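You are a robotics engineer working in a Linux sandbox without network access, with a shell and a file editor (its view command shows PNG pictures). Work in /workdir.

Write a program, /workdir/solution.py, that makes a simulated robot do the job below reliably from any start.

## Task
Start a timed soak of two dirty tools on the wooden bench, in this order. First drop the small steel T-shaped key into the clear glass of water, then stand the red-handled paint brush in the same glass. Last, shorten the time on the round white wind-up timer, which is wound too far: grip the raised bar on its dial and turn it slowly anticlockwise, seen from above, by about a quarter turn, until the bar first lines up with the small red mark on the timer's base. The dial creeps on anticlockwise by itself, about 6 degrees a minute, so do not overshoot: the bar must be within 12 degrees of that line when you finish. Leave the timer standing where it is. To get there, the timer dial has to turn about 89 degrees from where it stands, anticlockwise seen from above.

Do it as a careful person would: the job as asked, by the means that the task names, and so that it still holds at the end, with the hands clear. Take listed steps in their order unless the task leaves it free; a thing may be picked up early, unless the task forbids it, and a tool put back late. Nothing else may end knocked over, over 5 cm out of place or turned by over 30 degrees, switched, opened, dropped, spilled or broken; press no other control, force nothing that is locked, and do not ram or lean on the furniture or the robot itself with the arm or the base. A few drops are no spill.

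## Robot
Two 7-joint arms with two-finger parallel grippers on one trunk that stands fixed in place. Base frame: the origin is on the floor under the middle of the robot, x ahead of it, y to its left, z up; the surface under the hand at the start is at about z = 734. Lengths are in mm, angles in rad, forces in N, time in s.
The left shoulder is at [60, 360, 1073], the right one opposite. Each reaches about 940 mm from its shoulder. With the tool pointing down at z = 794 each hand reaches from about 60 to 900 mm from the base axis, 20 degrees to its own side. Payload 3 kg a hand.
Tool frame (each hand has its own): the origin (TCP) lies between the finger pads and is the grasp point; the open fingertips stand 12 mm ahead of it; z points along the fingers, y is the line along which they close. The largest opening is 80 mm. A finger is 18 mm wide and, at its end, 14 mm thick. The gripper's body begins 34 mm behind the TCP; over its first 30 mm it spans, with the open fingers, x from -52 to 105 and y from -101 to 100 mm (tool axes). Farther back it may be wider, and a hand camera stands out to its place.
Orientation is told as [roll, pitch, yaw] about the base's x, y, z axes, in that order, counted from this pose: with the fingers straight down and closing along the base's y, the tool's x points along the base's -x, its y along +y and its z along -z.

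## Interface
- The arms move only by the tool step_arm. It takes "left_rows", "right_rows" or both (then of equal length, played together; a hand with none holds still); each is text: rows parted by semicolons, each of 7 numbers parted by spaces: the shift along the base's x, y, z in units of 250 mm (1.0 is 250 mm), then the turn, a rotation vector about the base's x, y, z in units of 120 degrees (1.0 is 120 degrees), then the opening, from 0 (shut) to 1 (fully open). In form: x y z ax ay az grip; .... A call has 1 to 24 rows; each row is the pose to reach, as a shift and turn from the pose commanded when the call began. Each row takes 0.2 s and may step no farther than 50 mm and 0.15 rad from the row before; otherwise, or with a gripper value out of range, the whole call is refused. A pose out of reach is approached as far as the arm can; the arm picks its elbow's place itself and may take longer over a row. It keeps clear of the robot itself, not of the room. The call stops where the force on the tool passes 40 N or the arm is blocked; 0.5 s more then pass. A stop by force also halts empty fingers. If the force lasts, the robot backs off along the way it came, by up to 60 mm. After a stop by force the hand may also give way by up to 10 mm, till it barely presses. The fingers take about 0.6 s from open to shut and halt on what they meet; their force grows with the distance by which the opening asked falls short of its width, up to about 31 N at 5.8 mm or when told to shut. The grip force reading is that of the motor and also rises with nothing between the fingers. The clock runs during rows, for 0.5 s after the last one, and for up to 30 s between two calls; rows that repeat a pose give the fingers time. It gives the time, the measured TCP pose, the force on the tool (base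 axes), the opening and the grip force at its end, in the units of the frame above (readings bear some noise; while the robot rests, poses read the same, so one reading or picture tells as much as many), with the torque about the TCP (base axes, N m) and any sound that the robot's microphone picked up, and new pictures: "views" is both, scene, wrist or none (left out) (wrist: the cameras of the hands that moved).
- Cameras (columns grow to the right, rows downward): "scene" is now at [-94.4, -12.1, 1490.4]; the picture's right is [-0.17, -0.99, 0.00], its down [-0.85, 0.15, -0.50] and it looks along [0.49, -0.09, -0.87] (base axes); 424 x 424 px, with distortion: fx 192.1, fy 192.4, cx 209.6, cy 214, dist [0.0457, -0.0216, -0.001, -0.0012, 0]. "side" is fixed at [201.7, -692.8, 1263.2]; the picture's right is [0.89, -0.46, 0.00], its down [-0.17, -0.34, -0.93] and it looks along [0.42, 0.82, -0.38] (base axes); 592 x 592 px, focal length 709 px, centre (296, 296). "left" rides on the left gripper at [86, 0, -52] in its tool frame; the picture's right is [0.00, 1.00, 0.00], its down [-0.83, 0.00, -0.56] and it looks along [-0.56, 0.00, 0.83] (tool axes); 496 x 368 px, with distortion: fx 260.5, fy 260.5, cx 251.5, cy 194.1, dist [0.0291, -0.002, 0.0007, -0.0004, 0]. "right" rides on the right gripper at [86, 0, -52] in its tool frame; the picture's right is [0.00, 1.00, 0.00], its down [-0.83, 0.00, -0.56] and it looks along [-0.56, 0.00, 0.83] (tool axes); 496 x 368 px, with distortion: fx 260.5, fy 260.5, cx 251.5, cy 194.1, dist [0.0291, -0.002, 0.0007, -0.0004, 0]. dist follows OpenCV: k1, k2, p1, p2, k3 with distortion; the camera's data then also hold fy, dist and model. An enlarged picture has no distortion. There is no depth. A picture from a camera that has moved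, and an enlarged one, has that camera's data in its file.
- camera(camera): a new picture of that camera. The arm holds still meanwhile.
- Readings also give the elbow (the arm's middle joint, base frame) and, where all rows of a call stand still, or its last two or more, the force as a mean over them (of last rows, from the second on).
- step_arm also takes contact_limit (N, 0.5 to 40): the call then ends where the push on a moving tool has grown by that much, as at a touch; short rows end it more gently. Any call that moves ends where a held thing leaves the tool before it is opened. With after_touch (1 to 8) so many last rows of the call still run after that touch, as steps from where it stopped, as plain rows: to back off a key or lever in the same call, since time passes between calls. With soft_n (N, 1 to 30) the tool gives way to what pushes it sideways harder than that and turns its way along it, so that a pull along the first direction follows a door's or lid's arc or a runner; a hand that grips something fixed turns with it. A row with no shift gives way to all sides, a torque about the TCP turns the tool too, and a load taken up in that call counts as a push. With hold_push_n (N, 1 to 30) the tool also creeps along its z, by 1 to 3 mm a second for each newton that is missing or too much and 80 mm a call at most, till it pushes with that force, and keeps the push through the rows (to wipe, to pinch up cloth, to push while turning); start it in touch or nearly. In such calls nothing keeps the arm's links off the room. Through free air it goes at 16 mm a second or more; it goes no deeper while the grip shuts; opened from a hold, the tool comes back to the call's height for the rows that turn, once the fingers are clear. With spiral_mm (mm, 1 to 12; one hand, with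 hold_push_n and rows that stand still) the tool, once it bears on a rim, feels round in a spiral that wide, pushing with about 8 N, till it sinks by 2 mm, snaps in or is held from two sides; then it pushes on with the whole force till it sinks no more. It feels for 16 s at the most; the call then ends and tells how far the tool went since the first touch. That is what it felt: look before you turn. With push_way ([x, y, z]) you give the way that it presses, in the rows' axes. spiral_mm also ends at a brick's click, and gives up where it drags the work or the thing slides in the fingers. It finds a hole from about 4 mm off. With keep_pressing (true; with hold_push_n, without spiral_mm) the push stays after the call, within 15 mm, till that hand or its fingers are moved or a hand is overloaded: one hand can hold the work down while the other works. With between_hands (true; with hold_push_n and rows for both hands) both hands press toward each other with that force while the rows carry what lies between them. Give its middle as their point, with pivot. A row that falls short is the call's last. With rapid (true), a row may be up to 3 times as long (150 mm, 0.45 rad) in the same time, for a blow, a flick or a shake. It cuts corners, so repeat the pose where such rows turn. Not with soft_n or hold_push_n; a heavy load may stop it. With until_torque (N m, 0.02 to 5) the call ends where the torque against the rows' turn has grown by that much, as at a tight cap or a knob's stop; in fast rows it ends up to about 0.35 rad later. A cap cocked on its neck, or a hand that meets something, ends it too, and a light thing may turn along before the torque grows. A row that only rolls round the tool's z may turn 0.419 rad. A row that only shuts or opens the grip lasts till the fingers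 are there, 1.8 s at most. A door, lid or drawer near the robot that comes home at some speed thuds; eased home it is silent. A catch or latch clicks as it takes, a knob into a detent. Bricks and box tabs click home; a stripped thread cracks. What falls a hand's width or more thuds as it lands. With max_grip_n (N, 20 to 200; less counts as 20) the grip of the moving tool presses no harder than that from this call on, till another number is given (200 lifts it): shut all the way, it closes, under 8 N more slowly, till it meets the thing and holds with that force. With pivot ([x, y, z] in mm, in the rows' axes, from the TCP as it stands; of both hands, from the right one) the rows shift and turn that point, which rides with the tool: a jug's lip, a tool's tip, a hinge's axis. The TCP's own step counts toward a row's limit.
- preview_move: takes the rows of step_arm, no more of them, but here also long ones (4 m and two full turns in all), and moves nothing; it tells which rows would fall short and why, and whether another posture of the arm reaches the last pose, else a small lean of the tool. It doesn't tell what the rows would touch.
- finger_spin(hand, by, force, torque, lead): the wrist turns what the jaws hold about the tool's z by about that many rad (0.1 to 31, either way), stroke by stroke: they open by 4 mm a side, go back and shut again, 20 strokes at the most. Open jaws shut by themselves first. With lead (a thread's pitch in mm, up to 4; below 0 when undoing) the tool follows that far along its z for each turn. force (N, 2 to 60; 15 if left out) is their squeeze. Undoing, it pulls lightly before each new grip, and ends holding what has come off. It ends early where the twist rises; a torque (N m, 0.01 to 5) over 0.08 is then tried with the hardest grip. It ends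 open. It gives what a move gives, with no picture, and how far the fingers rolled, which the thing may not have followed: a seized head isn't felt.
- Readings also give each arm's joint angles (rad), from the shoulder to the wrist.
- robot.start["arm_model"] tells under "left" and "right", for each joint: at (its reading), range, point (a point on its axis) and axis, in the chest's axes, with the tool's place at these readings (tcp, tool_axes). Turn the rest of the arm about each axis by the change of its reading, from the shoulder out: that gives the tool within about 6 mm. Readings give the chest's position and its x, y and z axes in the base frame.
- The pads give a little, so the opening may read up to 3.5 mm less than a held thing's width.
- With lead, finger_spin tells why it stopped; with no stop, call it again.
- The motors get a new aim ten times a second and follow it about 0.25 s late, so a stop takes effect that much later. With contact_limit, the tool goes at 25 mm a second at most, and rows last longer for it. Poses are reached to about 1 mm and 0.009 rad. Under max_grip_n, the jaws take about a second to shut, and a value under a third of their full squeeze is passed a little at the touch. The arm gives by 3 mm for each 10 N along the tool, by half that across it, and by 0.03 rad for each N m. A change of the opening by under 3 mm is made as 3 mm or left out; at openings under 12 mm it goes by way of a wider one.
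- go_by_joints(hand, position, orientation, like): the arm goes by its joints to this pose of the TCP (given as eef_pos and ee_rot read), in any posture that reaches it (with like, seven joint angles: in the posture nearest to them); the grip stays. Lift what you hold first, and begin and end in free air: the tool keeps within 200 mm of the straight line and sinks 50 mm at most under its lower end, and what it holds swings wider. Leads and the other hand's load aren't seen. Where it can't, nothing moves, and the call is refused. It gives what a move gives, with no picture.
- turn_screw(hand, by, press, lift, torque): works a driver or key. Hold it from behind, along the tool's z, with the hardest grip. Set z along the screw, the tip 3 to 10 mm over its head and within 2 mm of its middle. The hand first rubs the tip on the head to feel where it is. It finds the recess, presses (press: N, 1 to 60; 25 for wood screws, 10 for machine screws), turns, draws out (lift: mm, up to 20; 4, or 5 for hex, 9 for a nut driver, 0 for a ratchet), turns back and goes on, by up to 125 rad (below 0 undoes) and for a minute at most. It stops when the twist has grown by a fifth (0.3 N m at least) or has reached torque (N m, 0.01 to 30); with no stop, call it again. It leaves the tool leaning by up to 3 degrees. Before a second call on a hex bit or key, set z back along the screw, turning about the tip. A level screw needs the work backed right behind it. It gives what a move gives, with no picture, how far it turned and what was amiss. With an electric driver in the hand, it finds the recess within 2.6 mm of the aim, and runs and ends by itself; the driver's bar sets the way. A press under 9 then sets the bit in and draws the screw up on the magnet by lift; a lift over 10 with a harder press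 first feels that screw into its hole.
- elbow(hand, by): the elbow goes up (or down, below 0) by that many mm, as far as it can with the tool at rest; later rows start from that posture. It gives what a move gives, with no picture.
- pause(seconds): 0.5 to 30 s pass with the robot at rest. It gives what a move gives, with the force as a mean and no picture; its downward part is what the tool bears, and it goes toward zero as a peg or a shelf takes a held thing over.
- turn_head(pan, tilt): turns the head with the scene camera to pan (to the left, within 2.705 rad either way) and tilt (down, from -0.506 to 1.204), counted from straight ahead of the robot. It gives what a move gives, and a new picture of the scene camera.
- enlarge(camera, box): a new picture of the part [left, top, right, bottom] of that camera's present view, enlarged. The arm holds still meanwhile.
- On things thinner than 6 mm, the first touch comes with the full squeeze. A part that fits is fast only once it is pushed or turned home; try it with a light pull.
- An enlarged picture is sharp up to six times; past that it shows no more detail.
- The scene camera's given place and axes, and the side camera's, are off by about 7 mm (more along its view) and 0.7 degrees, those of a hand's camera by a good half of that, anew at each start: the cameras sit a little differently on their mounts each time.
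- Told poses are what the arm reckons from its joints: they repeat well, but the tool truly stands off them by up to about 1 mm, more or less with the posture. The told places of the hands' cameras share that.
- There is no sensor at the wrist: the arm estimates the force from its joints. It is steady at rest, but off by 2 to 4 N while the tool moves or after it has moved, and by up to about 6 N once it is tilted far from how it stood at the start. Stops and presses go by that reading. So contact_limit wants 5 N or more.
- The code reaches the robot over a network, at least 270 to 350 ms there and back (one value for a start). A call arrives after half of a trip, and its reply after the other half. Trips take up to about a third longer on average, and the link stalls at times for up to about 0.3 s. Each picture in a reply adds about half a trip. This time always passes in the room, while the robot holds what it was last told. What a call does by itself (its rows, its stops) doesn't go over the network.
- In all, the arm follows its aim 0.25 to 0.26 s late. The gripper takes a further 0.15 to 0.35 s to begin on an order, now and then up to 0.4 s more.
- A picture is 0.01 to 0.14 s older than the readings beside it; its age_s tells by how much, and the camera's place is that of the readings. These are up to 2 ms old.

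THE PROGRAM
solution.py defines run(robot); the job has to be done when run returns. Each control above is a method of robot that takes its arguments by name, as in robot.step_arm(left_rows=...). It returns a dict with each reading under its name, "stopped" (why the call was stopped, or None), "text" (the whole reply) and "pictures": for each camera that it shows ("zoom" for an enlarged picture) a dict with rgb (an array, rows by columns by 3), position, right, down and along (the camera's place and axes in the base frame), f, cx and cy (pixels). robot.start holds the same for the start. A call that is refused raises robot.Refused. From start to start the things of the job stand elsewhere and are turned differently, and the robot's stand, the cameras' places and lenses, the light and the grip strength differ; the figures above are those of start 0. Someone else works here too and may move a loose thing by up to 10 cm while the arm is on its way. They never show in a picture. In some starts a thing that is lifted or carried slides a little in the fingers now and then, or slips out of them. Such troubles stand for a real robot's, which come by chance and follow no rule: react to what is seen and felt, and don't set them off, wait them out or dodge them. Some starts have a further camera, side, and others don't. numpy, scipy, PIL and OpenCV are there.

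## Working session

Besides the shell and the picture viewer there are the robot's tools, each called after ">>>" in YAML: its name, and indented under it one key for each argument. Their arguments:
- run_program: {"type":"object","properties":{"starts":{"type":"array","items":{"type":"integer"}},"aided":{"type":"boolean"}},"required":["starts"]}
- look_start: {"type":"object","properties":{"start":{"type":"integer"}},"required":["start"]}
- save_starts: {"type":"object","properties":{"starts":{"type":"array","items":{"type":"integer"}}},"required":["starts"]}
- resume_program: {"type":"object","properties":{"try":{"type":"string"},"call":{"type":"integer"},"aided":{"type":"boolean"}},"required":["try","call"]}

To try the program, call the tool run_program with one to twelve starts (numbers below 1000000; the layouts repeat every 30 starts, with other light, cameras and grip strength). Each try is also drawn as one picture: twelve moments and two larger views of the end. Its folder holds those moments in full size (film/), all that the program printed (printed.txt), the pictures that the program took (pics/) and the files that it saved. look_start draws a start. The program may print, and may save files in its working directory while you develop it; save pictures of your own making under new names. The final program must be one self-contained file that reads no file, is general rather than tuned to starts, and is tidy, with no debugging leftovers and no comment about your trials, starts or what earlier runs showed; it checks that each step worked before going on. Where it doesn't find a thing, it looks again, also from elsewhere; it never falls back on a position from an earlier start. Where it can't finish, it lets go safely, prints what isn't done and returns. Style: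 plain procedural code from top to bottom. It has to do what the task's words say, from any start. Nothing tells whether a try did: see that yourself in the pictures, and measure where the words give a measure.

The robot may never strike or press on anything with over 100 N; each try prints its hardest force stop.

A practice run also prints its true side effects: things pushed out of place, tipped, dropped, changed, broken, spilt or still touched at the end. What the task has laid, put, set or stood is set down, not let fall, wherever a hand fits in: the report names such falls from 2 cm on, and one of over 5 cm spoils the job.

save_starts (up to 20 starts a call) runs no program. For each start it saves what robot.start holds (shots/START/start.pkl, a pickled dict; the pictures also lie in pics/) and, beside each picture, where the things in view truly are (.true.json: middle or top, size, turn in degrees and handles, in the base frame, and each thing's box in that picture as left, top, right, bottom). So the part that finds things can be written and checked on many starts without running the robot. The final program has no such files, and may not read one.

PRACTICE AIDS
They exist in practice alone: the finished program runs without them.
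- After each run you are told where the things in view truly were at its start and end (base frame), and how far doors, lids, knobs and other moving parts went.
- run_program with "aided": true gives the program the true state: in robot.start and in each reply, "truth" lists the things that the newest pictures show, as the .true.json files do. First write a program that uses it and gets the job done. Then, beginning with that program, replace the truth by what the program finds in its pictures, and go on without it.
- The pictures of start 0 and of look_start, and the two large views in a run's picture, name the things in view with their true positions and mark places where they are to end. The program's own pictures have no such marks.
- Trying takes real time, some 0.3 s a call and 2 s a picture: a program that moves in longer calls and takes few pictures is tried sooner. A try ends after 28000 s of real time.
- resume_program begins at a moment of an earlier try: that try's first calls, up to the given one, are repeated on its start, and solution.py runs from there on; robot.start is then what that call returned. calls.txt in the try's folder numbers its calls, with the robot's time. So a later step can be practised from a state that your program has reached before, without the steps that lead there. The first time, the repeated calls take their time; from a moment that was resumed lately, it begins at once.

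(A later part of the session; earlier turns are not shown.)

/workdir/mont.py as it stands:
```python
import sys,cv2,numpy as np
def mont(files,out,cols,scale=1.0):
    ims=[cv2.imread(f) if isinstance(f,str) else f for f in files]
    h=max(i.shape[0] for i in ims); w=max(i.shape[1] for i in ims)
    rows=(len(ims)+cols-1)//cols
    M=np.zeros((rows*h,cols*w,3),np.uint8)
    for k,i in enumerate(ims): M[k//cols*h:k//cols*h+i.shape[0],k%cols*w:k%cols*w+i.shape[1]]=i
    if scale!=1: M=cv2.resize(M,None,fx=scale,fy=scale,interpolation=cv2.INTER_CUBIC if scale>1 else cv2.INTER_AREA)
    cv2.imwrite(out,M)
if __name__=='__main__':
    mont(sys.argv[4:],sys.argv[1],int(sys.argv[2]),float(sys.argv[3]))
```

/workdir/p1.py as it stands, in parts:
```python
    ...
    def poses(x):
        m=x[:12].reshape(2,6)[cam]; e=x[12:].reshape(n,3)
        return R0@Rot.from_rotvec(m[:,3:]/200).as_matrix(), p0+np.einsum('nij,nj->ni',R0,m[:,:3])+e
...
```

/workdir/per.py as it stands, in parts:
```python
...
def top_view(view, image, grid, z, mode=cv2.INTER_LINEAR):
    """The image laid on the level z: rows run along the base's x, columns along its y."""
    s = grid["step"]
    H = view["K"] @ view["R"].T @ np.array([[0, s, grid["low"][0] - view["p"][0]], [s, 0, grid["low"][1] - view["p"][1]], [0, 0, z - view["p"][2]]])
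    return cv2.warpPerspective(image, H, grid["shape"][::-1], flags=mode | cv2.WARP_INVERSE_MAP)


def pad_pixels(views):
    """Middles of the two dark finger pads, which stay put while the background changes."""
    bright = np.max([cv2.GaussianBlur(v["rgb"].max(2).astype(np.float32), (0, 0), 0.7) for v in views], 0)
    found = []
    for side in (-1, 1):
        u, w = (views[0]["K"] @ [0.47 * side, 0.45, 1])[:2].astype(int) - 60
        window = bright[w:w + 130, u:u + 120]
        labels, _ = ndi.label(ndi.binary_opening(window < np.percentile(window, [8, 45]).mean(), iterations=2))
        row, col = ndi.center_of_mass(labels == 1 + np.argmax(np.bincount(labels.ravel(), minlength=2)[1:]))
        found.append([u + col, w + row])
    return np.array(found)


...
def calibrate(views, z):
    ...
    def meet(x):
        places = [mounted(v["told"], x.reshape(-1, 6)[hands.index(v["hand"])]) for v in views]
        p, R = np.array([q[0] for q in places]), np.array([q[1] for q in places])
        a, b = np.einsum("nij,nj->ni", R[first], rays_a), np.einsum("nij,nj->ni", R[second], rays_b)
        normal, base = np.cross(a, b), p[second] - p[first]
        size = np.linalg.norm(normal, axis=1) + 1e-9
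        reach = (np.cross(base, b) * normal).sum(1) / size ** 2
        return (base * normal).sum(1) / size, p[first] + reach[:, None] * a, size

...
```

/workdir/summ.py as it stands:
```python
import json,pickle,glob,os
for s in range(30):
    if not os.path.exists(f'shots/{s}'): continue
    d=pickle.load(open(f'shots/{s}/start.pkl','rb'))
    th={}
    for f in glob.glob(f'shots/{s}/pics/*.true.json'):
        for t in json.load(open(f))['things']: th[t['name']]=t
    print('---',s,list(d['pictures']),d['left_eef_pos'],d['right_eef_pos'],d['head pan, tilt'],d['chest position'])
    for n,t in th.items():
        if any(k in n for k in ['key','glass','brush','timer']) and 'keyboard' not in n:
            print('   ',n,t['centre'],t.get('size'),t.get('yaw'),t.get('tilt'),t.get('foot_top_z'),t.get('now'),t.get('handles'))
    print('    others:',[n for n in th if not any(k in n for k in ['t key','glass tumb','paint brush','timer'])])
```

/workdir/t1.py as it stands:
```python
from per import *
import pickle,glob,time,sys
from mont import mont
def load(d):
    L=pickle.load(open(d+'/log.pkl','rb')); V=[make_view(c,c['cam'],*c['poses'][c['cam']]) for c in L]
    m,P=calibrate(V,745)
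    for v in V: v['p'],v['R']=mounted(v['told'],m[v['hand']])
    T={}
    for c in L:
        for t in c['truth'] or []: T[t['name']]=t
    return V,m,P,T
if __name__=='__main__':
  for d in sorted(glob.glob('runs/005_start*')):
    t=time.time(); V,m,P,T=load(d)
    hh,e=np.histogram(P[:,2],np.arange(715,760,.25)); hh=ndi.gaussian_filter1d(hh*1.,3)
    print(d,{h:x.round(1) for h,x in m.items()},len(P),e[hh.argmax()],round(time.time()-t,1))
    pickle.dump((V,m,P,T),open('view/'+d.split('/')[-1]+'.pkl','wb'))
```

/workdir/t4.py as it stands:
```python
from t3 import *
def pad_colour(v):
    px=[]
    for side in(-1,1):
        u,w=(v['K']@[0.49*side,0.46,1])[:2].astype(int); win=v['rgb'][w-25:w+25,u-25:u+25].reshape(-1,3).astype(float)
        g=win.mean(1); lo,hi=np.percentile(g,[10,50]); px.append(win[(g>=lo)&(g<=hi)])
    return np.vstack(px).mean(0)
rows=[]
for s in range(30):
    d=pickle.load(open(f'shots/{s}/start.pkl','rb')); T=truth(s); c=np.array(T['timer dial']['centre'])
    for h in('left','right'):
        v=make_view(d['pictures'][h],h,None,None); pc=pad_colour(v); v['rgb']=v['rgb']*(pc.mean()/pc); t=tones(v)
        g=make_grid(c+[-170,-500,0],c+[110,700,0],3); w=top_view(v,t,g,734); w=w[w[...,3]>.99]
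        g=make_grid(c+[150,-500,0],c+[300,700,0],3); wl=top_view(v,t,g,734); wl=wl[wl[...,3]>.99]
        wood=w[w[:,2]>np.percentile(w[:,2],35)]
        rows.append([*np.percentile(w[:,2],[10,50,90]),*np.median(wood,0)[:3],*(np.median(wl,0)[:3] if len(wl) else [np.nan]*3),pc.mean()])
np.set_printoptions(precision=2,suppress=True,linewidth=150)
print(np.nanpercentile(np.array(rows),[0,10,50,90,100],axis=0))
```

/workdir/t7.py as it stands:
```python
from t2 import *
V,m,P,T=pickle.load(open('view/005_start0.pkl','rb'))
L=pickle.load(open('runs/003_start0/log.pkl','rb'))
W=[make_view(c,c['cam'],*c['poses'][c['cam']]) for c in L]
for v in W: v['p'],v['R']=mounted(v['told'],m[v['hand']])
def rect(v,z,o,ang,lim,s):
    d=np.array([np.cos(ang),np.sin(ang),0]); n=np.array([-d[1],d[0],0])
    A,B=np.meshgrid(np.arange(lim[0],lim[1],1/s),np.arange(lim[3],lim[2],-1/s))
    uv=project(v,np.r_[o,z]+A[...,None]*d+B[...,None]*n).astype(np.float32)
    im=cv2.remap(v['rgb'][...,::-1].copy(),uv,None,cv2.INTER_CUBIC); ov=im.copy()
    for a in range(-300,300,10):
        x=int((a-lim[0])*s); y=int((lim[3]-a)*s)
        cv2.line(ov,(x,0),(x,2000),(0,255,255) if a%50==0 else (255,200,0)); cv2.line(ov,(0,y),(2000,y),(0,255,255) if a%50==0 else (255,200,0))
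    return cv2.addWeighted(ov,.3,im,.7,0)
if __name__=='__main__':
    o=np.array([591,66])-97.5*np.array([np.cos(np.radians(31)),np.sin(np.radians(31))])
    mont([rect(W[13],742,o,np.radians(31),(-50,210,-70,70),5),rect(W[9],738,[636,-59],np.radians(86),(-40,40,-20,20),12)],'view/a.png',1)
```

View /workdir/view/a.png

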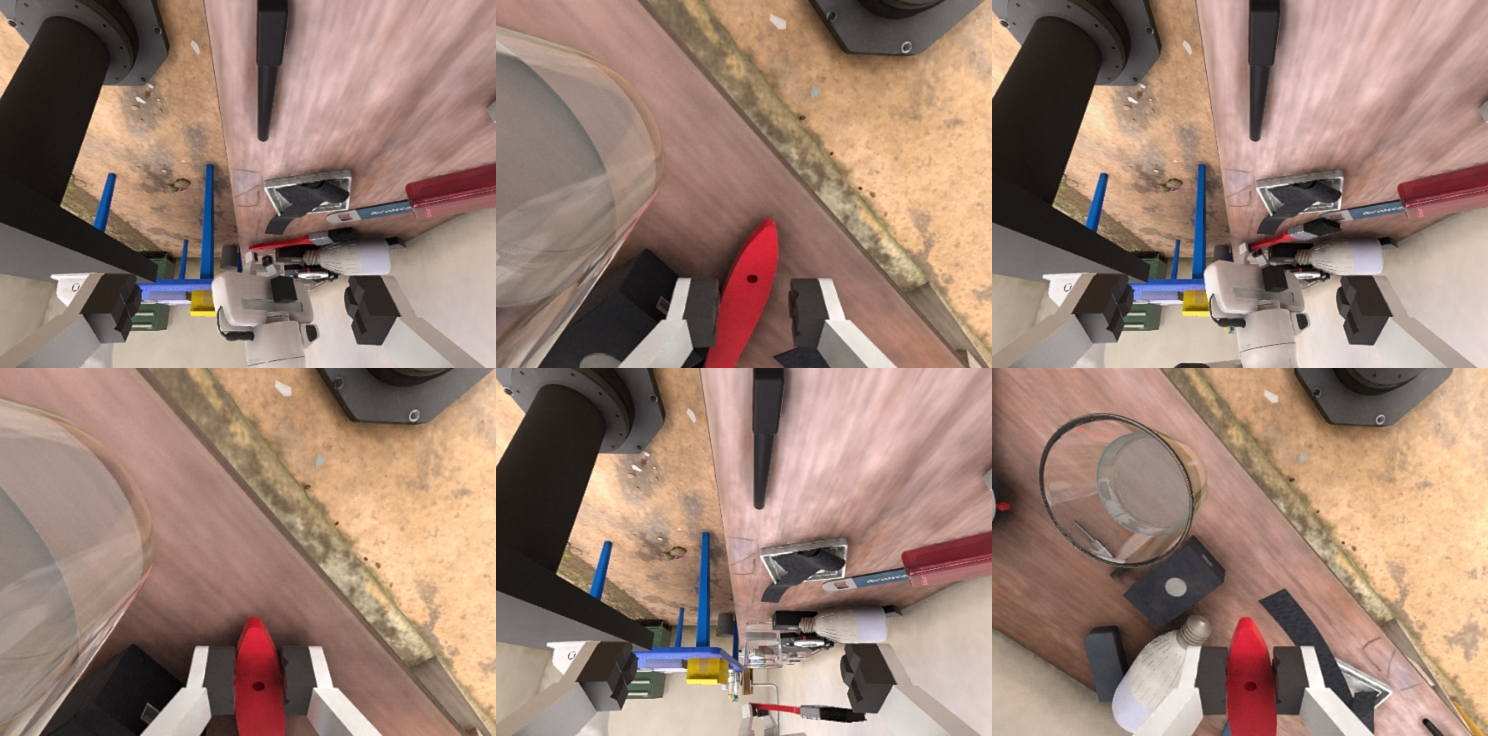

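```bash
cd /workdir; P=runs/003_start0/pics; python3 mont.py view/a.png 3 1 $P/004_zoom.png $P/008_zoom.png $P/011_zoom.png $P/015_zoom.png $P/018_zoom.png $P/022_zoom.png $P/027_zoom.png $P/030_zoom.png $P/034_zoom.png; cat e1.py | head -40
```

```text
def run(robot):
    k=K(robot)
    def zoom(h,P,half,tag):
        c=k.pic(h,tag=tag); u,v=proj(c,P)
        k.pic(h,[u-half*4/3,v-half,u+half*4/3,v+half],tag+'z')
    print(robot.start.keys())
    k.move('left',[520,350,1100])
    k.move('right',[667,-163,900],ori(0,0))
    print(k.r['text'])
    zoom('right',[667,-163,760],62,'timer')
    print(k.last['text'], k.last.keys())
    k.move('right',[600,-163,880],ori(0,-25))
    zoom('right',[667,-163,760],62,'timer')
    k.move('right',[660,-190,900],ori(70,0))
    zoom('right',[667,-163,760],62,'timer')
    k.move('right',[660,-120,920],ori(-60,0))
    zoom('right',[667,-163,760],62,'timer')
    k.move('right',[640,-60,920],ori(0,-20))
    zoom('right',[636,-59,738],62,'key')
    k.move('right',[520,-60,900],ori(0,0))
    zoom('right',[545,-58,800],100,'glass')
    k.move('right',[500,-300,1000],ori(0,0))
    k.move('left',[590,80,930],ori(0,-25))
    zoom('left',[591,66,741],120,'brush')
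    k.move('left',[620,130,860],ori(-70,0))
    zoom('left',[630,80,741],100,'brush')
    k.move('left',[560,60,900],ori(30,0))
    zoom('left',[630,80,741],100,'brush')
    k.move('left',[520,250,1000],ori(0,0))
    k.move('right',[520,-100,1100],ori(90,56))
    k.pic('right',tag='hand')
    k.move('left',[520,250,1000],ori(-90,0))
    k.pic('right',tag='hand')
    k.move('left',[520,250,1000],ori(60,0),g=0)
    k.pic('right',tag='hand')
    k.save()
```

View /workdir/view/a.png

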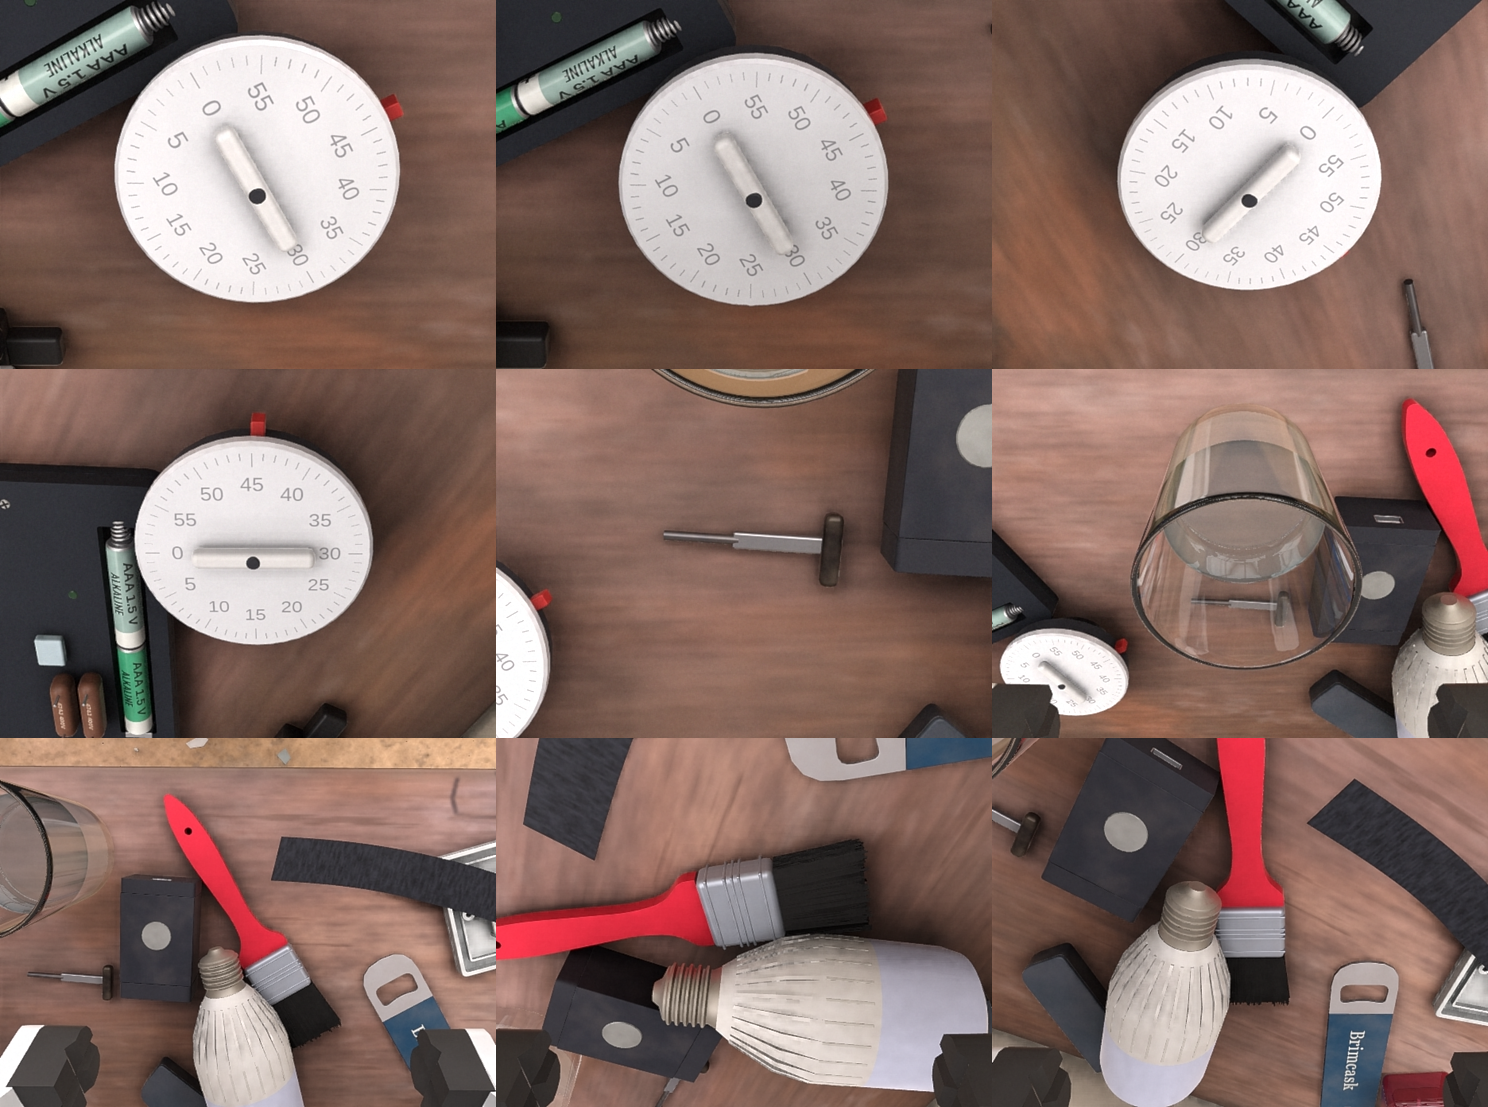

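```bash
mkdir -p /workdir/src /workdir/old; cd /workdir; mv e?.py p?.py t1.py t4.py t7.py hv.py summ.py old/ 
cat > src/a_head.py <<'EOF'
"""Drop the key into the glass, stand the brush in it, and turn the timer's bar to its red mark."""
import itertools

import cv2
import numpy as np
from scipy import ndimage as ndi
from scipy.optimize import least_squares, minimize
from scipy.spatial.transform import Rotation as Rot

HANDS = ("right", "left")
SIDE = {"right": -1, "left": 1}
UP = np.array([0.0, 0.0, 1.0])
FINGERS_DOWN = np.diag([-1.0, 1.0, -1.0])
BENCH_Z = 734.0
TRAVEL = 215.0                             # height over the bench at which a hand clears everything
PAD_MIDDLE = np.array([-1.5, 45.9, 3.0])   # middle of an open finger's pad as its camera sees it, in tool axes
GLASS_RADIUS, GLASS_HEIGHT = 40.0, 92.0


class Unfinished(Exception):
    """A step of the job could not be done."""


def heading(angle):
    return np.stack([np.cos(angle), np.sin(angle), np.zeros_like(angle)], -1)


def wrapped(angle, period=2 * np.pi):
    return (angle + period / 2) % period - period / 2


def unit(vector):
    return vector / np.linalg.norm(vector, axis=-1, keepdims=True)


def combinations(*choices):
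    return np.array(list(itertools.product(*choices)), float).T


EOF
cat > src/b_move.py <<'EOF'
# Moving the arms

def tool_axes(yaw, pitch=0.0, roll=0.0):
    """Fingers down, then pitched away from the camera's side, then turned to the yaw."""
    angles = np.stack(np.broadcast_arrays(roll, -pitch, yaw), -1)
    return Rot.from_euler("xyz", angles).as_matrix() @ FINGERS_DOWN


def pose(job, hand):
    reading = job["reading"]
    return np.array(reading[hand + "_eef_pos"], float), Rot.from_euler("xyz", reading[hand + "_ee_rot"]).as_matrix() @ FINGERS_DOWN


def width(job, hand):
    return job["reading"][hand + "_gripper_width"]


def swing_twist(hand, axes):
    """The tool's lean, and its turn about itself counted within the range of the wrist."""
    normal = np.cross(-UP, axes[:, 2])
    swing = normal / max(np.linalg.norm(normal), 1e-9) * np.arctan2(np.linalg.norm(normal), -axes[2, 2])
    rest = Rot.from_rotvec(-swing).as_matrix() @ axes @ FINGERS_DOWN
    middle = -SIDE[hand] * np.radians(80)
    return np.array([swing[0], swing[1], middle + wrapped(np.arctan2(rest[1, 0], rest[0, 0]) - middle)])


def path_through(hand, poses, step, turn):
    """Poses no more than step (mm) and turn (rad) apart, from the first of the given ones through the others."""
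    path = []
    for (p0, axes0), (p1, axes1) in zip(poses, poses[1:]):
        a0, a1 = swing_twist(hand, axes0), swing_twist(hand, axes1)
        count = int(max(1, np.ceil(np.linalg.norm(p1 - p0) / step), np.ceil(np.linalg.norm(a1 - a0) / turn)))
        for share in np.arange(1, count + 1) / count:
            a = a0 + share * (a1 - a0)
            path.append((p0 + share * (p1 - p0), Rot.from_rotvec([a[0], a[1], 0]).as_matrix() @ tool_axes(a[2])))
    return path


def rows_for(job, hand, path):
    p0, axes0 = pose(job, hand)
    rows = [[*(p - p0) / 250, *Rot.from_matrix(axes @ axes0.T).as_rotvec() / np.radians(120), job["opening"][hand] / 80] for p, axes in path]
    return {hand + "_rows": ";".join(" ".join(f"{value:.5f}" for value in row) for row in rows)}


def move(job, hand, *poses, step=45.0, turn=0.125, **options):
    """Moves the hand through the poses; tells whether it came through without a stop."""
    path = path_through(hand, [pose(job, hand), *poses], step, turn)
    for first in range(0, len(path), 22):
        job["reading"] = job["robot"].step_arm(**rows_for(job, hand, path[first:first + 22]), **options)
        if job["reading"]["stopped"]:
            return False
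    return True


def set_grip(job, hand, opening, **options):
    job["opening"][hand] = float(opening)
    move(job, hand, pose(job, hand), **options)


def raised(job, place, height=TRAVEL):
    """The pose straight above a pose, at least at that height over the bench."""
    p, axes = place
    return np.array([p[0], p[1], max(p[2], job["z"] + height)]), axes


def park(job, hand):
    p, axes = pose(job, hand)
    rest = np.array([job["wall"][1] - 340, 400 * SIDE[hand], job["z"] + 320])
    if np.linalg.norm(p - rest) > 10:
        twist = SIDE[hand] * np.clip(SIDE[hand] * swing_twist(hand, axes)[2], -2.6, 0)
        move(job, hand, raised(job, (p, axes)), (rest, tool_axes(twist)))


def travel(job, hand, place, **options):
    """Takes the hand to a pose by way of a safe height, with the other hand out of the way."""
    park(job, HANDS[hand == "right"])
    return move(job, hand, raised(job, pose(job, hand)), raised(job, place), place, **options)


EOF
cat > src/c_view.py <<'EOF'
# Pictures

def make_view(job, hand, picture):
    """A hand camera's picture without distortion, with the fingers masked out and the colour cast removed."""
    K = np.array([[picture["f"], 0, picture["cx"]], [0, picture.get("fy", picture["f"]), picture["cy"]], [0, 0, 1.0]])
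    rgb = np.ascontiguousarray(picture["rgb"])
    mask = np.full(rgb.shape[:2], 255, np.uint8)
    row, col = np.mgrid[:rgb.shape[0], :rgb.shape[1]]
    if picture.get("dist") is not None:
        maps = cv2.initUndistortRectifyMap(K, np.array(picture["dist"], float), None, K, rgb.shape[1::-1], cv2.CV_32FC1)
        rgb = cv2.remap(rgb, *maps, cv2.INTER_CUBIC, borderMode=cv2.BORDER_REPLICATE)
        mask = cv2.remap(mask, *maps, cv2.INTER_NEAREST)
        a, b = np.abs(col - K[0, 2]) / K[0, 0] + (80 - width(job, hand)) / 165, (row - K[1, 2]) / K[1, 1]
        mask[(b > 0.25) & (a > 0.29) & (b > 0.25 + 0.8 * (a - 0.68))] = 0
    if hand not in job["gain"]:
        job["gain"][hand] = grey_gain(rgb, K)
    u, _, w = np.linalg.svd(np.stack([picture["right"], picture["down"], picture["along"]], 1))
    told = (np.array(picture["position"], float), u @ w)
    p, R = mounted(told, job["mount"][hand])
    rgb = np.clip(rgb * job["gain"][hand], 0, 255).astype(np.uint8)
    logs = np.log(cv2.GaussianBlur(rgb.astype(np.float32), (0, 0), 0.7) + 12)
    tones = np.dstack([logs.mean(2), logs[..., 0] - logs[..., 2], logs[..., 0] - logs[..., 1], mask / np.float32(255)])
    wood = ((tones[..., 2] > 0.115) & (tones[..., 2] < 0.45) & (mask > 0)).astype(np.float32)
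    return {"rgb": rgb, "mask": mask, "tones": tones, "wood": wood, "K": K, "told": told, "p": p, "R": R,
            "hand": hand, "tool": pose(job, hand)}


def grey_gain(rgb, K):
    """The colour gains that make the open fingers' pads grey."""
    samples = []
    for side in (-1, 1):
        col, row = (K @ [0.49 * side, 0.46, 1])[:2].astype(int)
        window = rgb[row - 25:row + 25, col - 25:col + 25].reshape(-1, 3).astype(float)
        low, high = np.percentile(window.mean(1), [10, 50])
        samples.append(window[(window.mean(1) >= low) & (window.mean(1) <= high)])
    colour = np.vstack(samples).mean(0)
    return colour.mean() / colour


def mounted(told, mount):
    return told[0] + told[1] @ mount[:3], told[1] @ Rot.from_rotvec(mount[3:] / 200).as_matrix()


def look(job, hand):
    view = make_view(job, hand, job["robot"].camera(camera=hand)["pictures"][hand])
    job["lens"][hand] = view["K"]
    return view


def look_closely(job, hand, point, radius):
    """An enlarged view of what lies within the radius of the point."""
    tcp, axes = pose(job, hand)
    p, R = mounted((tcp + axes @ CAMERA_AT, axes @ CAMERA_AXES), job["mount"][hand])
    col, row = project({"p": p, "R": R, "K": job["lens"][hand]}, point)
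    half = np.clip(job["lens"][hand][0, 0] * radius / ((point - p) @ R[:, 2]), 32, 150)
    col, row = np.clip(col, half * 4 / 3, 495 - half * 4 / 3), np.clip(row, half, 367 - half)
    box = [int(col - half * 4 / 3), int(row - half), int(col + half * 4 / 3), int(row + half)]
    return make_view(job, hand, job["robot"].enlarge(camera=hand, box=box)["pictures"]["zoom"])


def viewpoint(point, yaw, slant, distance, ahead=0.0):
    """The tool pose whose camera sees the point from that slant off the vertical, ahead (rad) of its picture's middle."""
    camera = point + distance * (UP * np.cos(slant) - heading(yaw) * np.sin(slant))
    axes = tool_axes(yaw, slant - ahead - CAMERA_SLANT)
    return camera - axes @ CAMERA_AT, axes


def project(view, points):
    q = (np.asarray(points, float) - view["p"]) @ view["R"] @ view["K"].T
    return q[..., :2] / np.maximum(q[..., 2:], 1.0)


def sample(view, image, points):
    """The image's values where the view sees the points."""
    pixels = project(view, points).astype(np.float32)
    values = cv2.remap(image, pixels.reshape(-1, pixels.shape[-2], 2), None, cv2.INTER_LINEAR)
    return values.reshape(pixels.shape[:-1] + image.shape[2:])


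def camera_rays(view, pixels):
    pixels = np.asarray(pixels, float)
    return np.concatenate([pixels, np.ones_like(pixels[..., :1])], -1) @ np.linalg.inv(view["K"]).T


def make_grid(low, high, step):
    low = np.array(low[:2], float)
    return {"low": low, "step": step, "shape": tuple(int(n) for n in np.ceil((np.array(high[:2]) - low) / step))}


def cell_to_xy(grid, cells):
    return grid["low"] + grid["step"] * np.asarray(cells, float)


def grid_xy(grid):
    return cell_to_xy(grid, np.moveaxis(np.indices(grid["shape"]), 0, -1))


def top_view(view, image, grid, z, mode=cv2.INTER_LINEAR):
    """The image laid on the level z: rows run along the base's x, columns along its y."""
    s, offset = grid["step"], np.r_[grid["low"], z] - view["p"]
    H = view["K"] @ view["R"].T @ np.array([[0, s, offset[0]], [s, 0, offset[1]], [0, 0, offset[2]]])
    return cv2.warpPerspective(image, H, grid["shape"][::-1], flags=mode | cv2.WARP_INVERSE_MAP)


def usual_tones(views, grid, z):
    """The median over the views of the tones at the level z, and how many views see each cell."""
    layers = np.array([top_view(v, v["tones"], grid, z) for v in views])
    seen = layers[..., 3:] > 0.99
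    ranked, count = np.sort(np.where(seen, layers[..., :3], np.float32(9)), 0), seen.sum(0)
    return np.take_along_axis(ranked, (count // 2)[None], 0)[0], count[..., 0]


# Calibrating the hand cameras

def pad_pixels(views):
    """Middles of the two dark finger pads, which stay put while the background changes."""
    bright = np.max([cv2.GaussianBlur(v["rgb"].max(2).astype(np.float32), (0, 0), 0.7) for v in views], 0)
    found = []
    for side in (-1, 1):
        left, top = (views[0]["K"] @ [0.47 * side, 0.45, 1])[:2].astype(int) - 60
        window = bright[top:top + 130, left:left + 120]
        labels, _ = ndi.label(ndi.binary_opening(window < np.percentile(window, [8, 45]).mean(), iterations=2))
        row, col = ndi.center_of_mass(labels == 1 + np.argmax(np.bincount(labels.ravel(), minlength=2)[1:]))
        found.append([left + col, top + row])
    return np.array(found)


def match_views(views, grid, z):
    """Pairs of views that show the same spot, and the rays along which they see it."""
    sift = cv2.SIFT_create(nfeatures=700, contrastThreshold=0.012, edgeThreshold=7, enable_precise_upscale=True)
    features = []
    for v in views:
        grey = top_view(v, cv2.cvtColor(v["rgb"], cv2.COLOR_RGB2GRAY), grid, z, cv2.INTER_CUBIC)
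        grey = (255 * (grey / 255) ** 0.7).astype(np.uint8)
        seen = cv2.erode(top_view(v, v["mask"], grid, z, cv2.INTER_NEAREST), np.ones((15, 15)))
        spots = sorted({(*k.pt, k.size, k.octave) for k in sift.detect(grey, seen) if k.size < 12})
        spots, looks = sift.compute(grey, [cv2.KeyPoint(x, y, size, 0, 0, octave) for x, y, size, octave in spots])
        if len(spots) > 2:
            xy = cell_to_xy(grid, [k.pt[::-1] for k in spots])
            features.append((len(features), v, xy, looks, camera_rays(v, project(v, np.c_[xy, np.full(len(xy), z)]))))
    pairs, rays_a, rays_b = [], [], []
    for (i, _, xy_a, looks_a, a), (j, _, xy_b, looks_b, b) in itertools.combinations(features, 2):
        unlike = (looks_a ** 2).sum(1)[:, None] + (looks_b ** 2).sum(1) - 2 * looks_a @ looks_b.T
        unlike[np.linalg.norm(xy_a[:, None] - xy_b, axis=2) > 45] = 1e6
        best, two = unlike.argmin(1), np.partition(unlike, 1, axis=1)
        good = (two[:, 0] < 0.5 * two[:, 1]) & (two[:, 0] < 260 ** 2) & (unlike.argmin(0)[best] == np.arange(len(best)))
        pairs += [(i, j)] * good.sum()
        rays_a.append(a[good])
        rays_b.append(b[best[good]])
    return [f[1] for f in features], *np.array(pairs).T, np.vstack(rays_a), np.vstack(rays_b)


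def calibrate(job, views):
    """Finds how the hand cameras truly sit, from matched spots and the finger pads, and the height of the bench."""
    middle = np.mean([v["tool"][0] for v in views], 0)
    used, first, second, rays_a, rays_b = match_views(views, make_grid(middle - [260, 420, 0], middle + [300, 420, 0], 1.0), job["z"] + 10)
    owners = [[v for v in views if v["hand"] == hand] for hand in HANDS]
    pad_rays = [camera_rays(own[0], pad_pixels(own)) for own in owners]

    def meet(x):
        places = [mounted(v["told"], x.reshape(2, 6)[HANDS.index(v["hand"])]) for v in used]
        p, R = np.array([q[0] for q in places]), np.array([q[1] for q in places])
        a, b = np.einsum("nij,nj->ni", R[first], rays_a), np.einsum("nij,nj->ni", R[second], rays_b)
        normal, base = np.cross(a, b), p[second] - p[first]
        size = np.linalg.norm(normal, axis=1) + 1e-9
        reach = (np.cross(base, b) * normal).sum(1) / size ** 2
        return (base * normal).sum(1) / size, p[first] + reach[:, None] * a, size

    def pad_errors(x):
        errors = []
        for own, rays, mount in zip(owners, pad_rays, x.reshape(2, 6)):
            p, R = mounted(own[-1]["told"], mount)
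            tcp, axes = own[-1]["tool"]
            pads = (tcp + PAD_MIDDLE * [[1, -1, 1], [1, 1, 1]] @ axes.T - p) @ R
            errors.append((pads - rays * pads[:, 2:])[:, :2].ravel())
        return np.concatenate(errors)

    x, spread = np.zeros(12), np.tile([3, 3, 3, 1.2, 1.2, 1.2], 2)
    for scale in (4, 2, 1, 0.6, 0.5, 0.5):
        weight = 1 / (1 + (meet(x)[0] / scale) ** 2)
        pad_weight = 15 / (1 + (pad_errors(x) / (3 * scale)) ** 2) * (scale < 4)
        x = least_squares(lambda q: np.r_[meet(q)[0] * weight, pad_errors(q) * pad_weight, q / spread], x, method="lm", max_nfev=40).x
    job["mount"] = dict(zip(HANDS, x.reshape(2, 6)))
    for v in views:
        v["p"], v["R"] = mounted(v["told"], job["mount"][v["hand"]])
    gaps, points, size = meet(x)
    counts, edges = np.histogram(points[(np.abs(gaps) < 1) & (size > 0.25), 2], job["z"] + np.arange(-20, 8, 0.25))
    job["z"] = edges[ndi.gaussian_filter1d(counts.astype(float), 3).argmax()] + 0.125


EOF
cat >> src/a_head.py <<'EOF'
EOF
python3 - <<'EOF'
import re
s=open('/workdir/src/a_head.py').read()
s=s.replace("GLASS_RADIUS,","""CAMERA_AT, CAMERA_SLANT = np.array([86.0, 0.0, -52.0]), np.radians(34)
CAMERA_AXES = np.array([[0, -0.829, -0.559], [1, 0, 0], [0, -0.559, 0.829]])
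GLASS_RADIUS,""")
open('/workdir/src/a_head.py','w').write(s)
EOF
cat > src/d_bench.py <<'EOF'
# The bench and what stands on it

def find_edges(job, views, step):
    """The wall's normal and distance, where the wood ends for good, and the distance of the bench's front edge."""
    grid = make_grid([200, -500], [1150, 600], step)
    layers = np.array([top_view(v, v["tones"], grid, job["z"]) for v in views])
    seen = layers[..., 3] > 0.99
    wood = (sum(top_view(v, v["wood"], grid, job["z"]) for v in views) / np.maximum(seen.sum(0), 1))[seen.any(0)]
    xy, best = grid_xy(grid)[seen.any(0)], (0.25, None, None)
    sides = np.r_[-np.ones(int(150 / step)) * step / 150, np.ones(int(60 / step)) * step / 60]
    sides[int(150 / step) - 3:int(150 / step) + 3] += np.repeat([-1, 1], 3) / 3

    def profile(values, normal):
        bins = np.clip(xy @ normal / step, 0, None).astype(int)
        return np.bincount(bins, values) / (np.bincount(bins) + 20)

    for angle in np.radians(np.r_[-20:-3:1.0, -3:3:0.25, 3:21:1.0]):
        normal = heading(angle)[:2]
        score = np.convolve(profile(wood, normal), sides)[int(150 / step) - 1:]
        if score.max() > best[0]:
            best = (score.max(), normal, score.argmax() * step)
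    if best[1] is None:
        return False
    job["wall"] = best[1:]
    rise = np.zeros(layers.shape[:-1] + (3,), np.float32)
    rise[:, 1:-1] = (layers[:, 2:, :, :3] - layers[:, :-2, :, :3]) * (seen[:, 2:] & seen[:, :-2])[..., None]
    rise = (np.clip(rise, -0.15, 0.15).sum(0) / np.maximum(seen.sum(0), 1)[..., None])[seen.any(0)]
    line = sum(np.abs(profile(rise[:, k], best[1])) for k in range(3))
    job["front"] = (ndi.uniform_filter1d(line, 2)[:int((best[2] - 150) / step)].argmax()) * step
    return True


def survey(job, hand, xy):
    """Views from all round a place on the bench."""
    normal, distance = job["wall"]
    xy = xy - normal * max(0.0, xy @ normal - distance + 165)
    views = []
    job["opening"][hand] = 80.0
    ring = [(-45, -12, 30), (10, 5, 45), (60, -10, 30), (115, -5, 40), (170, -22, 10), (225, -15, 25)]
    if -SIDE[hand] * swing_twist(hand, pose(job, hand)[1])[2] > np.pi / 2:
        ring.reverse()
    for yaw, pitch, back in ring:
        yaw = -SIDE[hand] * np.radians(yaw)
        travel(job, hand, (np.r_[xy, job["z"] + TRAVEL] - back * heading(yaw), tool_axes(yaw, np.radians(pitch))))
        views.append(look(job, hand))
    return views


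EOF
cat > lib.py <<'EOF'
import glob,pickle,json,time,sys
from mont import mont
SRC=''.join(open(f).read() for f in sorted(glob.glob('/workdir/src/[a-y]_*.py')))
exec(compile(SRC,'sol','exec'))
def truth(s):
    th={}
    for f in glob.glob(f'/workdir/shots/{s%30}/pics/*.true.json'):
        for t in json.load(open(f))['things']: th[t['name']]=t
    return th
def newjob(reading,robot=None):
    return dict(robot=robot,reading=reading,opening={h:80. for h in HANDS},gain={},mount={h:np.zeros(6) for h in HANDS},lens={},z=BENCH_Z)
np.set_printoptions(precision=1,suppress=True,linewidth=170)
EOF
cat > u1.py <<'EOF'
from lib import *
out=[]
for s in range(30):
    d=pickle.load(open(f'shots/{s}/start.pkl','rb')); job=newjob(d); c=truth(s)['timer dial']['centre']
    V=[make_view(job,h,d['pictures'][h]) for h in HANDS]
    t=time.time(); ok=find_edges(job,V,4.)
    out.append((s,round(np.degrees(np.arcsin(job['wall'][0][1])),1),job['wall'][1]-c[0],job['front']-c[0],d['left_eef_pos'],d['right_eef_pos']) if ok else (s,'none'))
for o in out: print(o)
print(time.time()-t)
EOF
python3 u1.py
```

```text
(0, np.float64(0.0), np.float64(125.0), np.float64(-127.0), [594.3, 201.2, 1114.8], [633.4, -274.4, 1145.5])
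(1, np.float64(-1.0), np.float64(123.0), np.float64(-249.0), [532.9, 263.3, 1071.6], [536.2, -282.8, 1051.9])
(2, np.float64(0.5), np.float64(-327.0), np.float64(-767.0), [557.5, 198.1, 1072.1], [484.6, -200.2, 1084.4])
(3, np.float64(-0.2), np.float64(121.0), np.float64(-279.0), [446.0, 261.5, 1087.2], [582.7, -198.3, 1095.8])
(4, np.float64(-0.8), np.float64(119.0), np.float64(-249.0), [534.3, 228.9, 1061.3], [572.3, -257.4, 1054.4])
(5, np.float64(0.0), np.float64(125.0), np.float64(-239.0), [599.4, 184.4, 1046.9], [503.4, -328.5, 1092.1])
(6, np.float64(0.5), np.float64(127.0), np.float64(-265.0), [502.6, 304.3, 1111.9], [489.9, -159.3, 1096.3])
(7, np.float64(-0.8), np.float64(121.0), np.float64(-231.0), [524.0, 131.9, 1100.2], [586.5, -285.9, 1125.4])
(8, np.float64(-0.2), np.float64(125.0), np.float64(-139.0), [600.7, 200.7, 1071.6], [635.5, -206.7, 1123.7])
(9, np.float64(-0.5), np.float64(125.0), np.float64(-219.0), [636.6, 282.7, 1067.4], [630.6, -263.5, 1097.9])
(10, np.float64(0.0), np.float64(129.0), np.float64(-267.0), [640.2, 247.4, 1091.6], [548.7, -226.7, 1116.2])
(11, np.float64(-0.2), np.float64(123.0), np.float64(-221.0), [600.0, 349.7, 1127.7], [587.3, -259.5, 1079.5])
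(12, np.float64(-0.8), np.float64(125.0), np.float64(-179.0), [609.4, 276.6, 1065.8], [570.8, -313.9, 1038.4])
(13, np.float64(0.0), np.float64(123.0), np.float64(-181.0), [614.8, 217.2, 1041.4], [608.1, -324.2, 1074.6])
(14, np.float64(0.8), np.float64(119.0), np.float64(-297.0), [532.3, 163.8, 1101.7], [489.4, -216.3, 1098.4])
(15, np.float64(0.0), np.float64(123.0), np.float64(-217.0), [580.6, 282.8, 1082.1], [605.6, -160.3, 1067.7])
(16, np.float64(-0.8), np.float64(121.0), np.float64(-231.0), [625.9, 231.7, 1146.6], [521.3, -242.6, 1116.7])
(17, np.float64(0.0), np.float64(131.0), np.float64(-273.0), [499.4, 163.5, 1057.9], [624.9, -263.3, 1123.1])
(18, np.float64(-0.2), np.float64(121.0), np.float64(-259.0), [595.3, 238.9, 1114.2], [613.1, -253.9, 1118.4])
(19, np.float64(0.0), np.float64(123.0), np.float64(-253.0), [529.8, 164.7, 1100.6], [528.8, -229.1, 1085.5])
(20, np.float64(0.0), np.float64(129.0), np.float64(-179.0), [488.3, 250.3, 1067.0], [538.0, -186.9, 1085.6])
(21, np.float64(1.0), np.float64(125.0), np.float64(-175.0), [563.7, 328.8, 1085.9], [645.7, -214.0, 1127.8])
(22, np.float64(-0.2), np.float64(123.0), np.float64(-181.0), [501.2, 214.6, 1044.2], [468.8, -214.3, 1102.9])
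(23, np.float64(-0.8), np.float64(127.0), np.float64(-209.0), [619.8, 209.6, 1080.2], [599.9, -216.9, 1044.4])
(24, np.float64(-0.8), np.float64(123.0), np.float64(-273.0), [587.2, 251.4, 1053.3], [515.1, -230.9, 1050.2])
(25, np.float64(-0.8), np.float64(119.0), np.float64(-241.0), [544.0, 186.1, 1136.2], [596.7, -300.0, 1053.6])
(26, np.float64(0.0), np.float64(121.0), np.float64(-243.0), [499.1, 191.5, 1054.3], [543.2, -265.8, 1081.7])
(27, np.float64(-0.2), np.float64(123.0), np.float64(-245.0), [539.4, 198.4, 1117.6], [583.8, -274.2, 1073.6])
(28, np.float64(0.0), np.float64(131.0), np.float64(-281.0), [479.3, 224.4, 1125.8], [634.3, -275.2, 1105.8])
(29, np.float64(-0.2), np.float64(123.0), np.float64(-177.0), [572.9, 275.3, 1044.2], [488.6, -187.7, 1145.7])
0.024855613708496094
```

```bash
cd /workdir; python3 - <<'EOF'
s=open('src/d_bench.py').read()
a=s.index('def find_edges'); b=s.index('def survey')
s=s[:a]+'''def find_wall(job, views, step):
    """The wall's normal and distance: the line behind which the wood ends for good."""
    grid = make_grid([200, -600], [1200, 600], step)
    seen = sum(top_view(v, v["tones"], grid, job["z"])[..., 3] for v in views)
    wood = sum(top_view(v, v["wood"], grid, job["z"]) for v in views)
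    xy, wood = grid_xy(grid)[seen > 0.99], wood[seen > 0.99] / seen[seen > 0.99]
    best = (-np.inf, None, None)
    for angle in np.radians(np.r_[-20:-3:1.0, -3:3:0.25, 3:21:1.0]):
        normal = heading(angle)[:2]
        before = np.cumsum(np.bincount(np.clip(xy @ normal / step + 0.5, 0, None).astype(int), wood - 0.4, 1))
        run = before - np.minimum.accumulate(before)
        if run.max() * step ** 2 > 15000 and before[run.argmax()] > best[0]:
            best = (before[run.argmax()], normal, (run.argmax() + 0.5) * step)
    if best[1] is not None:
        job["wall"] = best[1:]
    return best[1] is not None


'''+s[b:]
open('src/d_bench.py','w').write(s)
EOF
cat > u1.py <<'EOF'
from lib import *
out=[]
for s in range(30):
    d=pickle.load(open(f'shots/{s}/start.pkl','rb')); job=newjob(d); c=truth(s)['timer dial']['centre']
    V=[make_view(job,h,d['pictures'][h]) for h in HANDS]
    t=time.time(); ok=find_wall(job,V,4.)
    out.append((np.degrees(np.arcsin(job['wall'][0][1])),job['wall'][1]-c[0]) if ok else (99,99))
print(np.array(out).T)
print(time.time()-t)
EOF
python3 u1.py
cat > devtail.py <<'EOF'


import pickle as _pickle, time as _time, traceback as _tb
class _Proxy:
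    def __init__(s, robot):
        s._r = robot; s.start = robot.start; s.Refused = robot.Refused; s.log = [("start", {}, dict(robot.start))]
    def __getattr__(s, name):
        def call(**kw):
            try:
                r = getattr(s._r, name)(**kw)
            except s._r.Refused as e:
                s.log.append((name, kw, "REFUSED " + str(e))); raise
            s.log.append((name, kw, dict(r)))
            return r
        return call
_run = run
def run(robot):
    p = _Proxy(robot)
    try:
        _run(p)
    except Exception:
        print(_tb.format_exc()[-700:])
    finally:
        _pickle.dump(p.log, open("log.pkl", "wb"))
EOF
cat > x1.py <<'EOF'
def run(robot):
    job=dict(robot=robot,reading=robot.start,opening={h:80. for h in HANDS},gain={},mount={h:np.zeros(6) for h in HANDS},lens={},z=BENCH_Z)
    V=[make_view(job,h,robot.start['pictures'][h]) for h in HANDS]
    find_wall(job,V,4.)
    T={t['name']:np.array(t['centre']) for t in robot.start['truth']}
    V=survey(job,'left',np.array([job['wall'][1]-175,80.]))+survey(job,'right',np.array([job['wall'][1]-165,-50.]))
    calibrate(job,V)
    tm=T['timer dial']
    for yaw,sl in ((70,15),(10,22),(-50,22)):
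        travel(job,'right',viewpoint(tm,np.radians(yaw),np.radians(sl),200,np.radians(-12)))
        look_closely(job,'right',tm,48)
    k=T['small steel t key']
    travel(job,'right',(k*[1,1,0]+[0,0,860],tool_axes(0.,0.3)))
    look(job,'right')
    r=robot.preview_move(**rows_for(job,'right',[(np.array([700,0,800.]),tool_axes(0.3)),(np.array([900,100,750.]),tool_axes(0.3))]))
    robot.preview_move(**rows_for(job,'right',[(np.array([700,0,800.]),tool_axes(0.3))]))
    park(job,'right')
EOF
cat src/[a-y]_*.py x1.py devtail.py > solution.py
```

```text
[[  -0.2   -0.8    0.    20.    -0.8    0.     0.5   -0.5   -0.5   -0.5    0.     0.    -0.8    0.     0.5    0.    -0.5    0.    -0.5    0.     0.     0.8    0.
    -0.5   -0.5   -0.5    0.    -0.5    0.    -0.5]
 [ 123.   125.   127.  -205.   121.   123.   125.   119.   123.   127.   127.   121.   123.   121.   121.   125.   123.   129.   123.   121.   127.   123.   121.
   129.   125.   121.   119.   125.   129.   125. ]]
0.018234729766845703
```

```bash
cd /workdir; python3 - <<'EOF'
s=open('src/d_bench.py').read()
s=s.replace('grid = make_grid([200, -600], [1200, 600], step)','grid = make_grid([max(v["tool"][0][0] for v in views) - 80, -600], [1200, 600], step)')
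s=s.replace('''        if run.max() * step ** 2 > 15000 and before[run.argmax()] > best[0]:
            best = (before[run.argmax()], normal, (run.argmax() + 0.5) * step)''','''        if run.max() > best[0]:
            best = (run.max(), normal, (run.argmax() + 0.5) * step)''').replace("best = (-np.inf, None, None)","best = (8000 / step ** 2, None, None)")
open('src/d_bench.py','w').write(s)
EOF
python3 u1.py; cat src/[a-y]_*.py x1.py devtail.py > solution.py
```

```text
[[ -0.5  -0.5  -0.8  -0.5  -0.5   0.    0.   -0.8  -0.5  -0.5   0.    0.   -0.8   0.    0.2   0.   -0.8   0.   -0.2   0.2   0.2   0.8   0.   -0.8  -0.8  -0.5   0.5
   -0.5   0.2  -0.2]
 [123.  125.  123.  123.  121.  127.  129.  119.  123.  127.  127.  121.  123.  121.  121.  121.  123.  125.  123.  121.  127.  123.  121.  129.  125.  121.  119.
  125.  129.  125. ]]
0.016236305236816406
```

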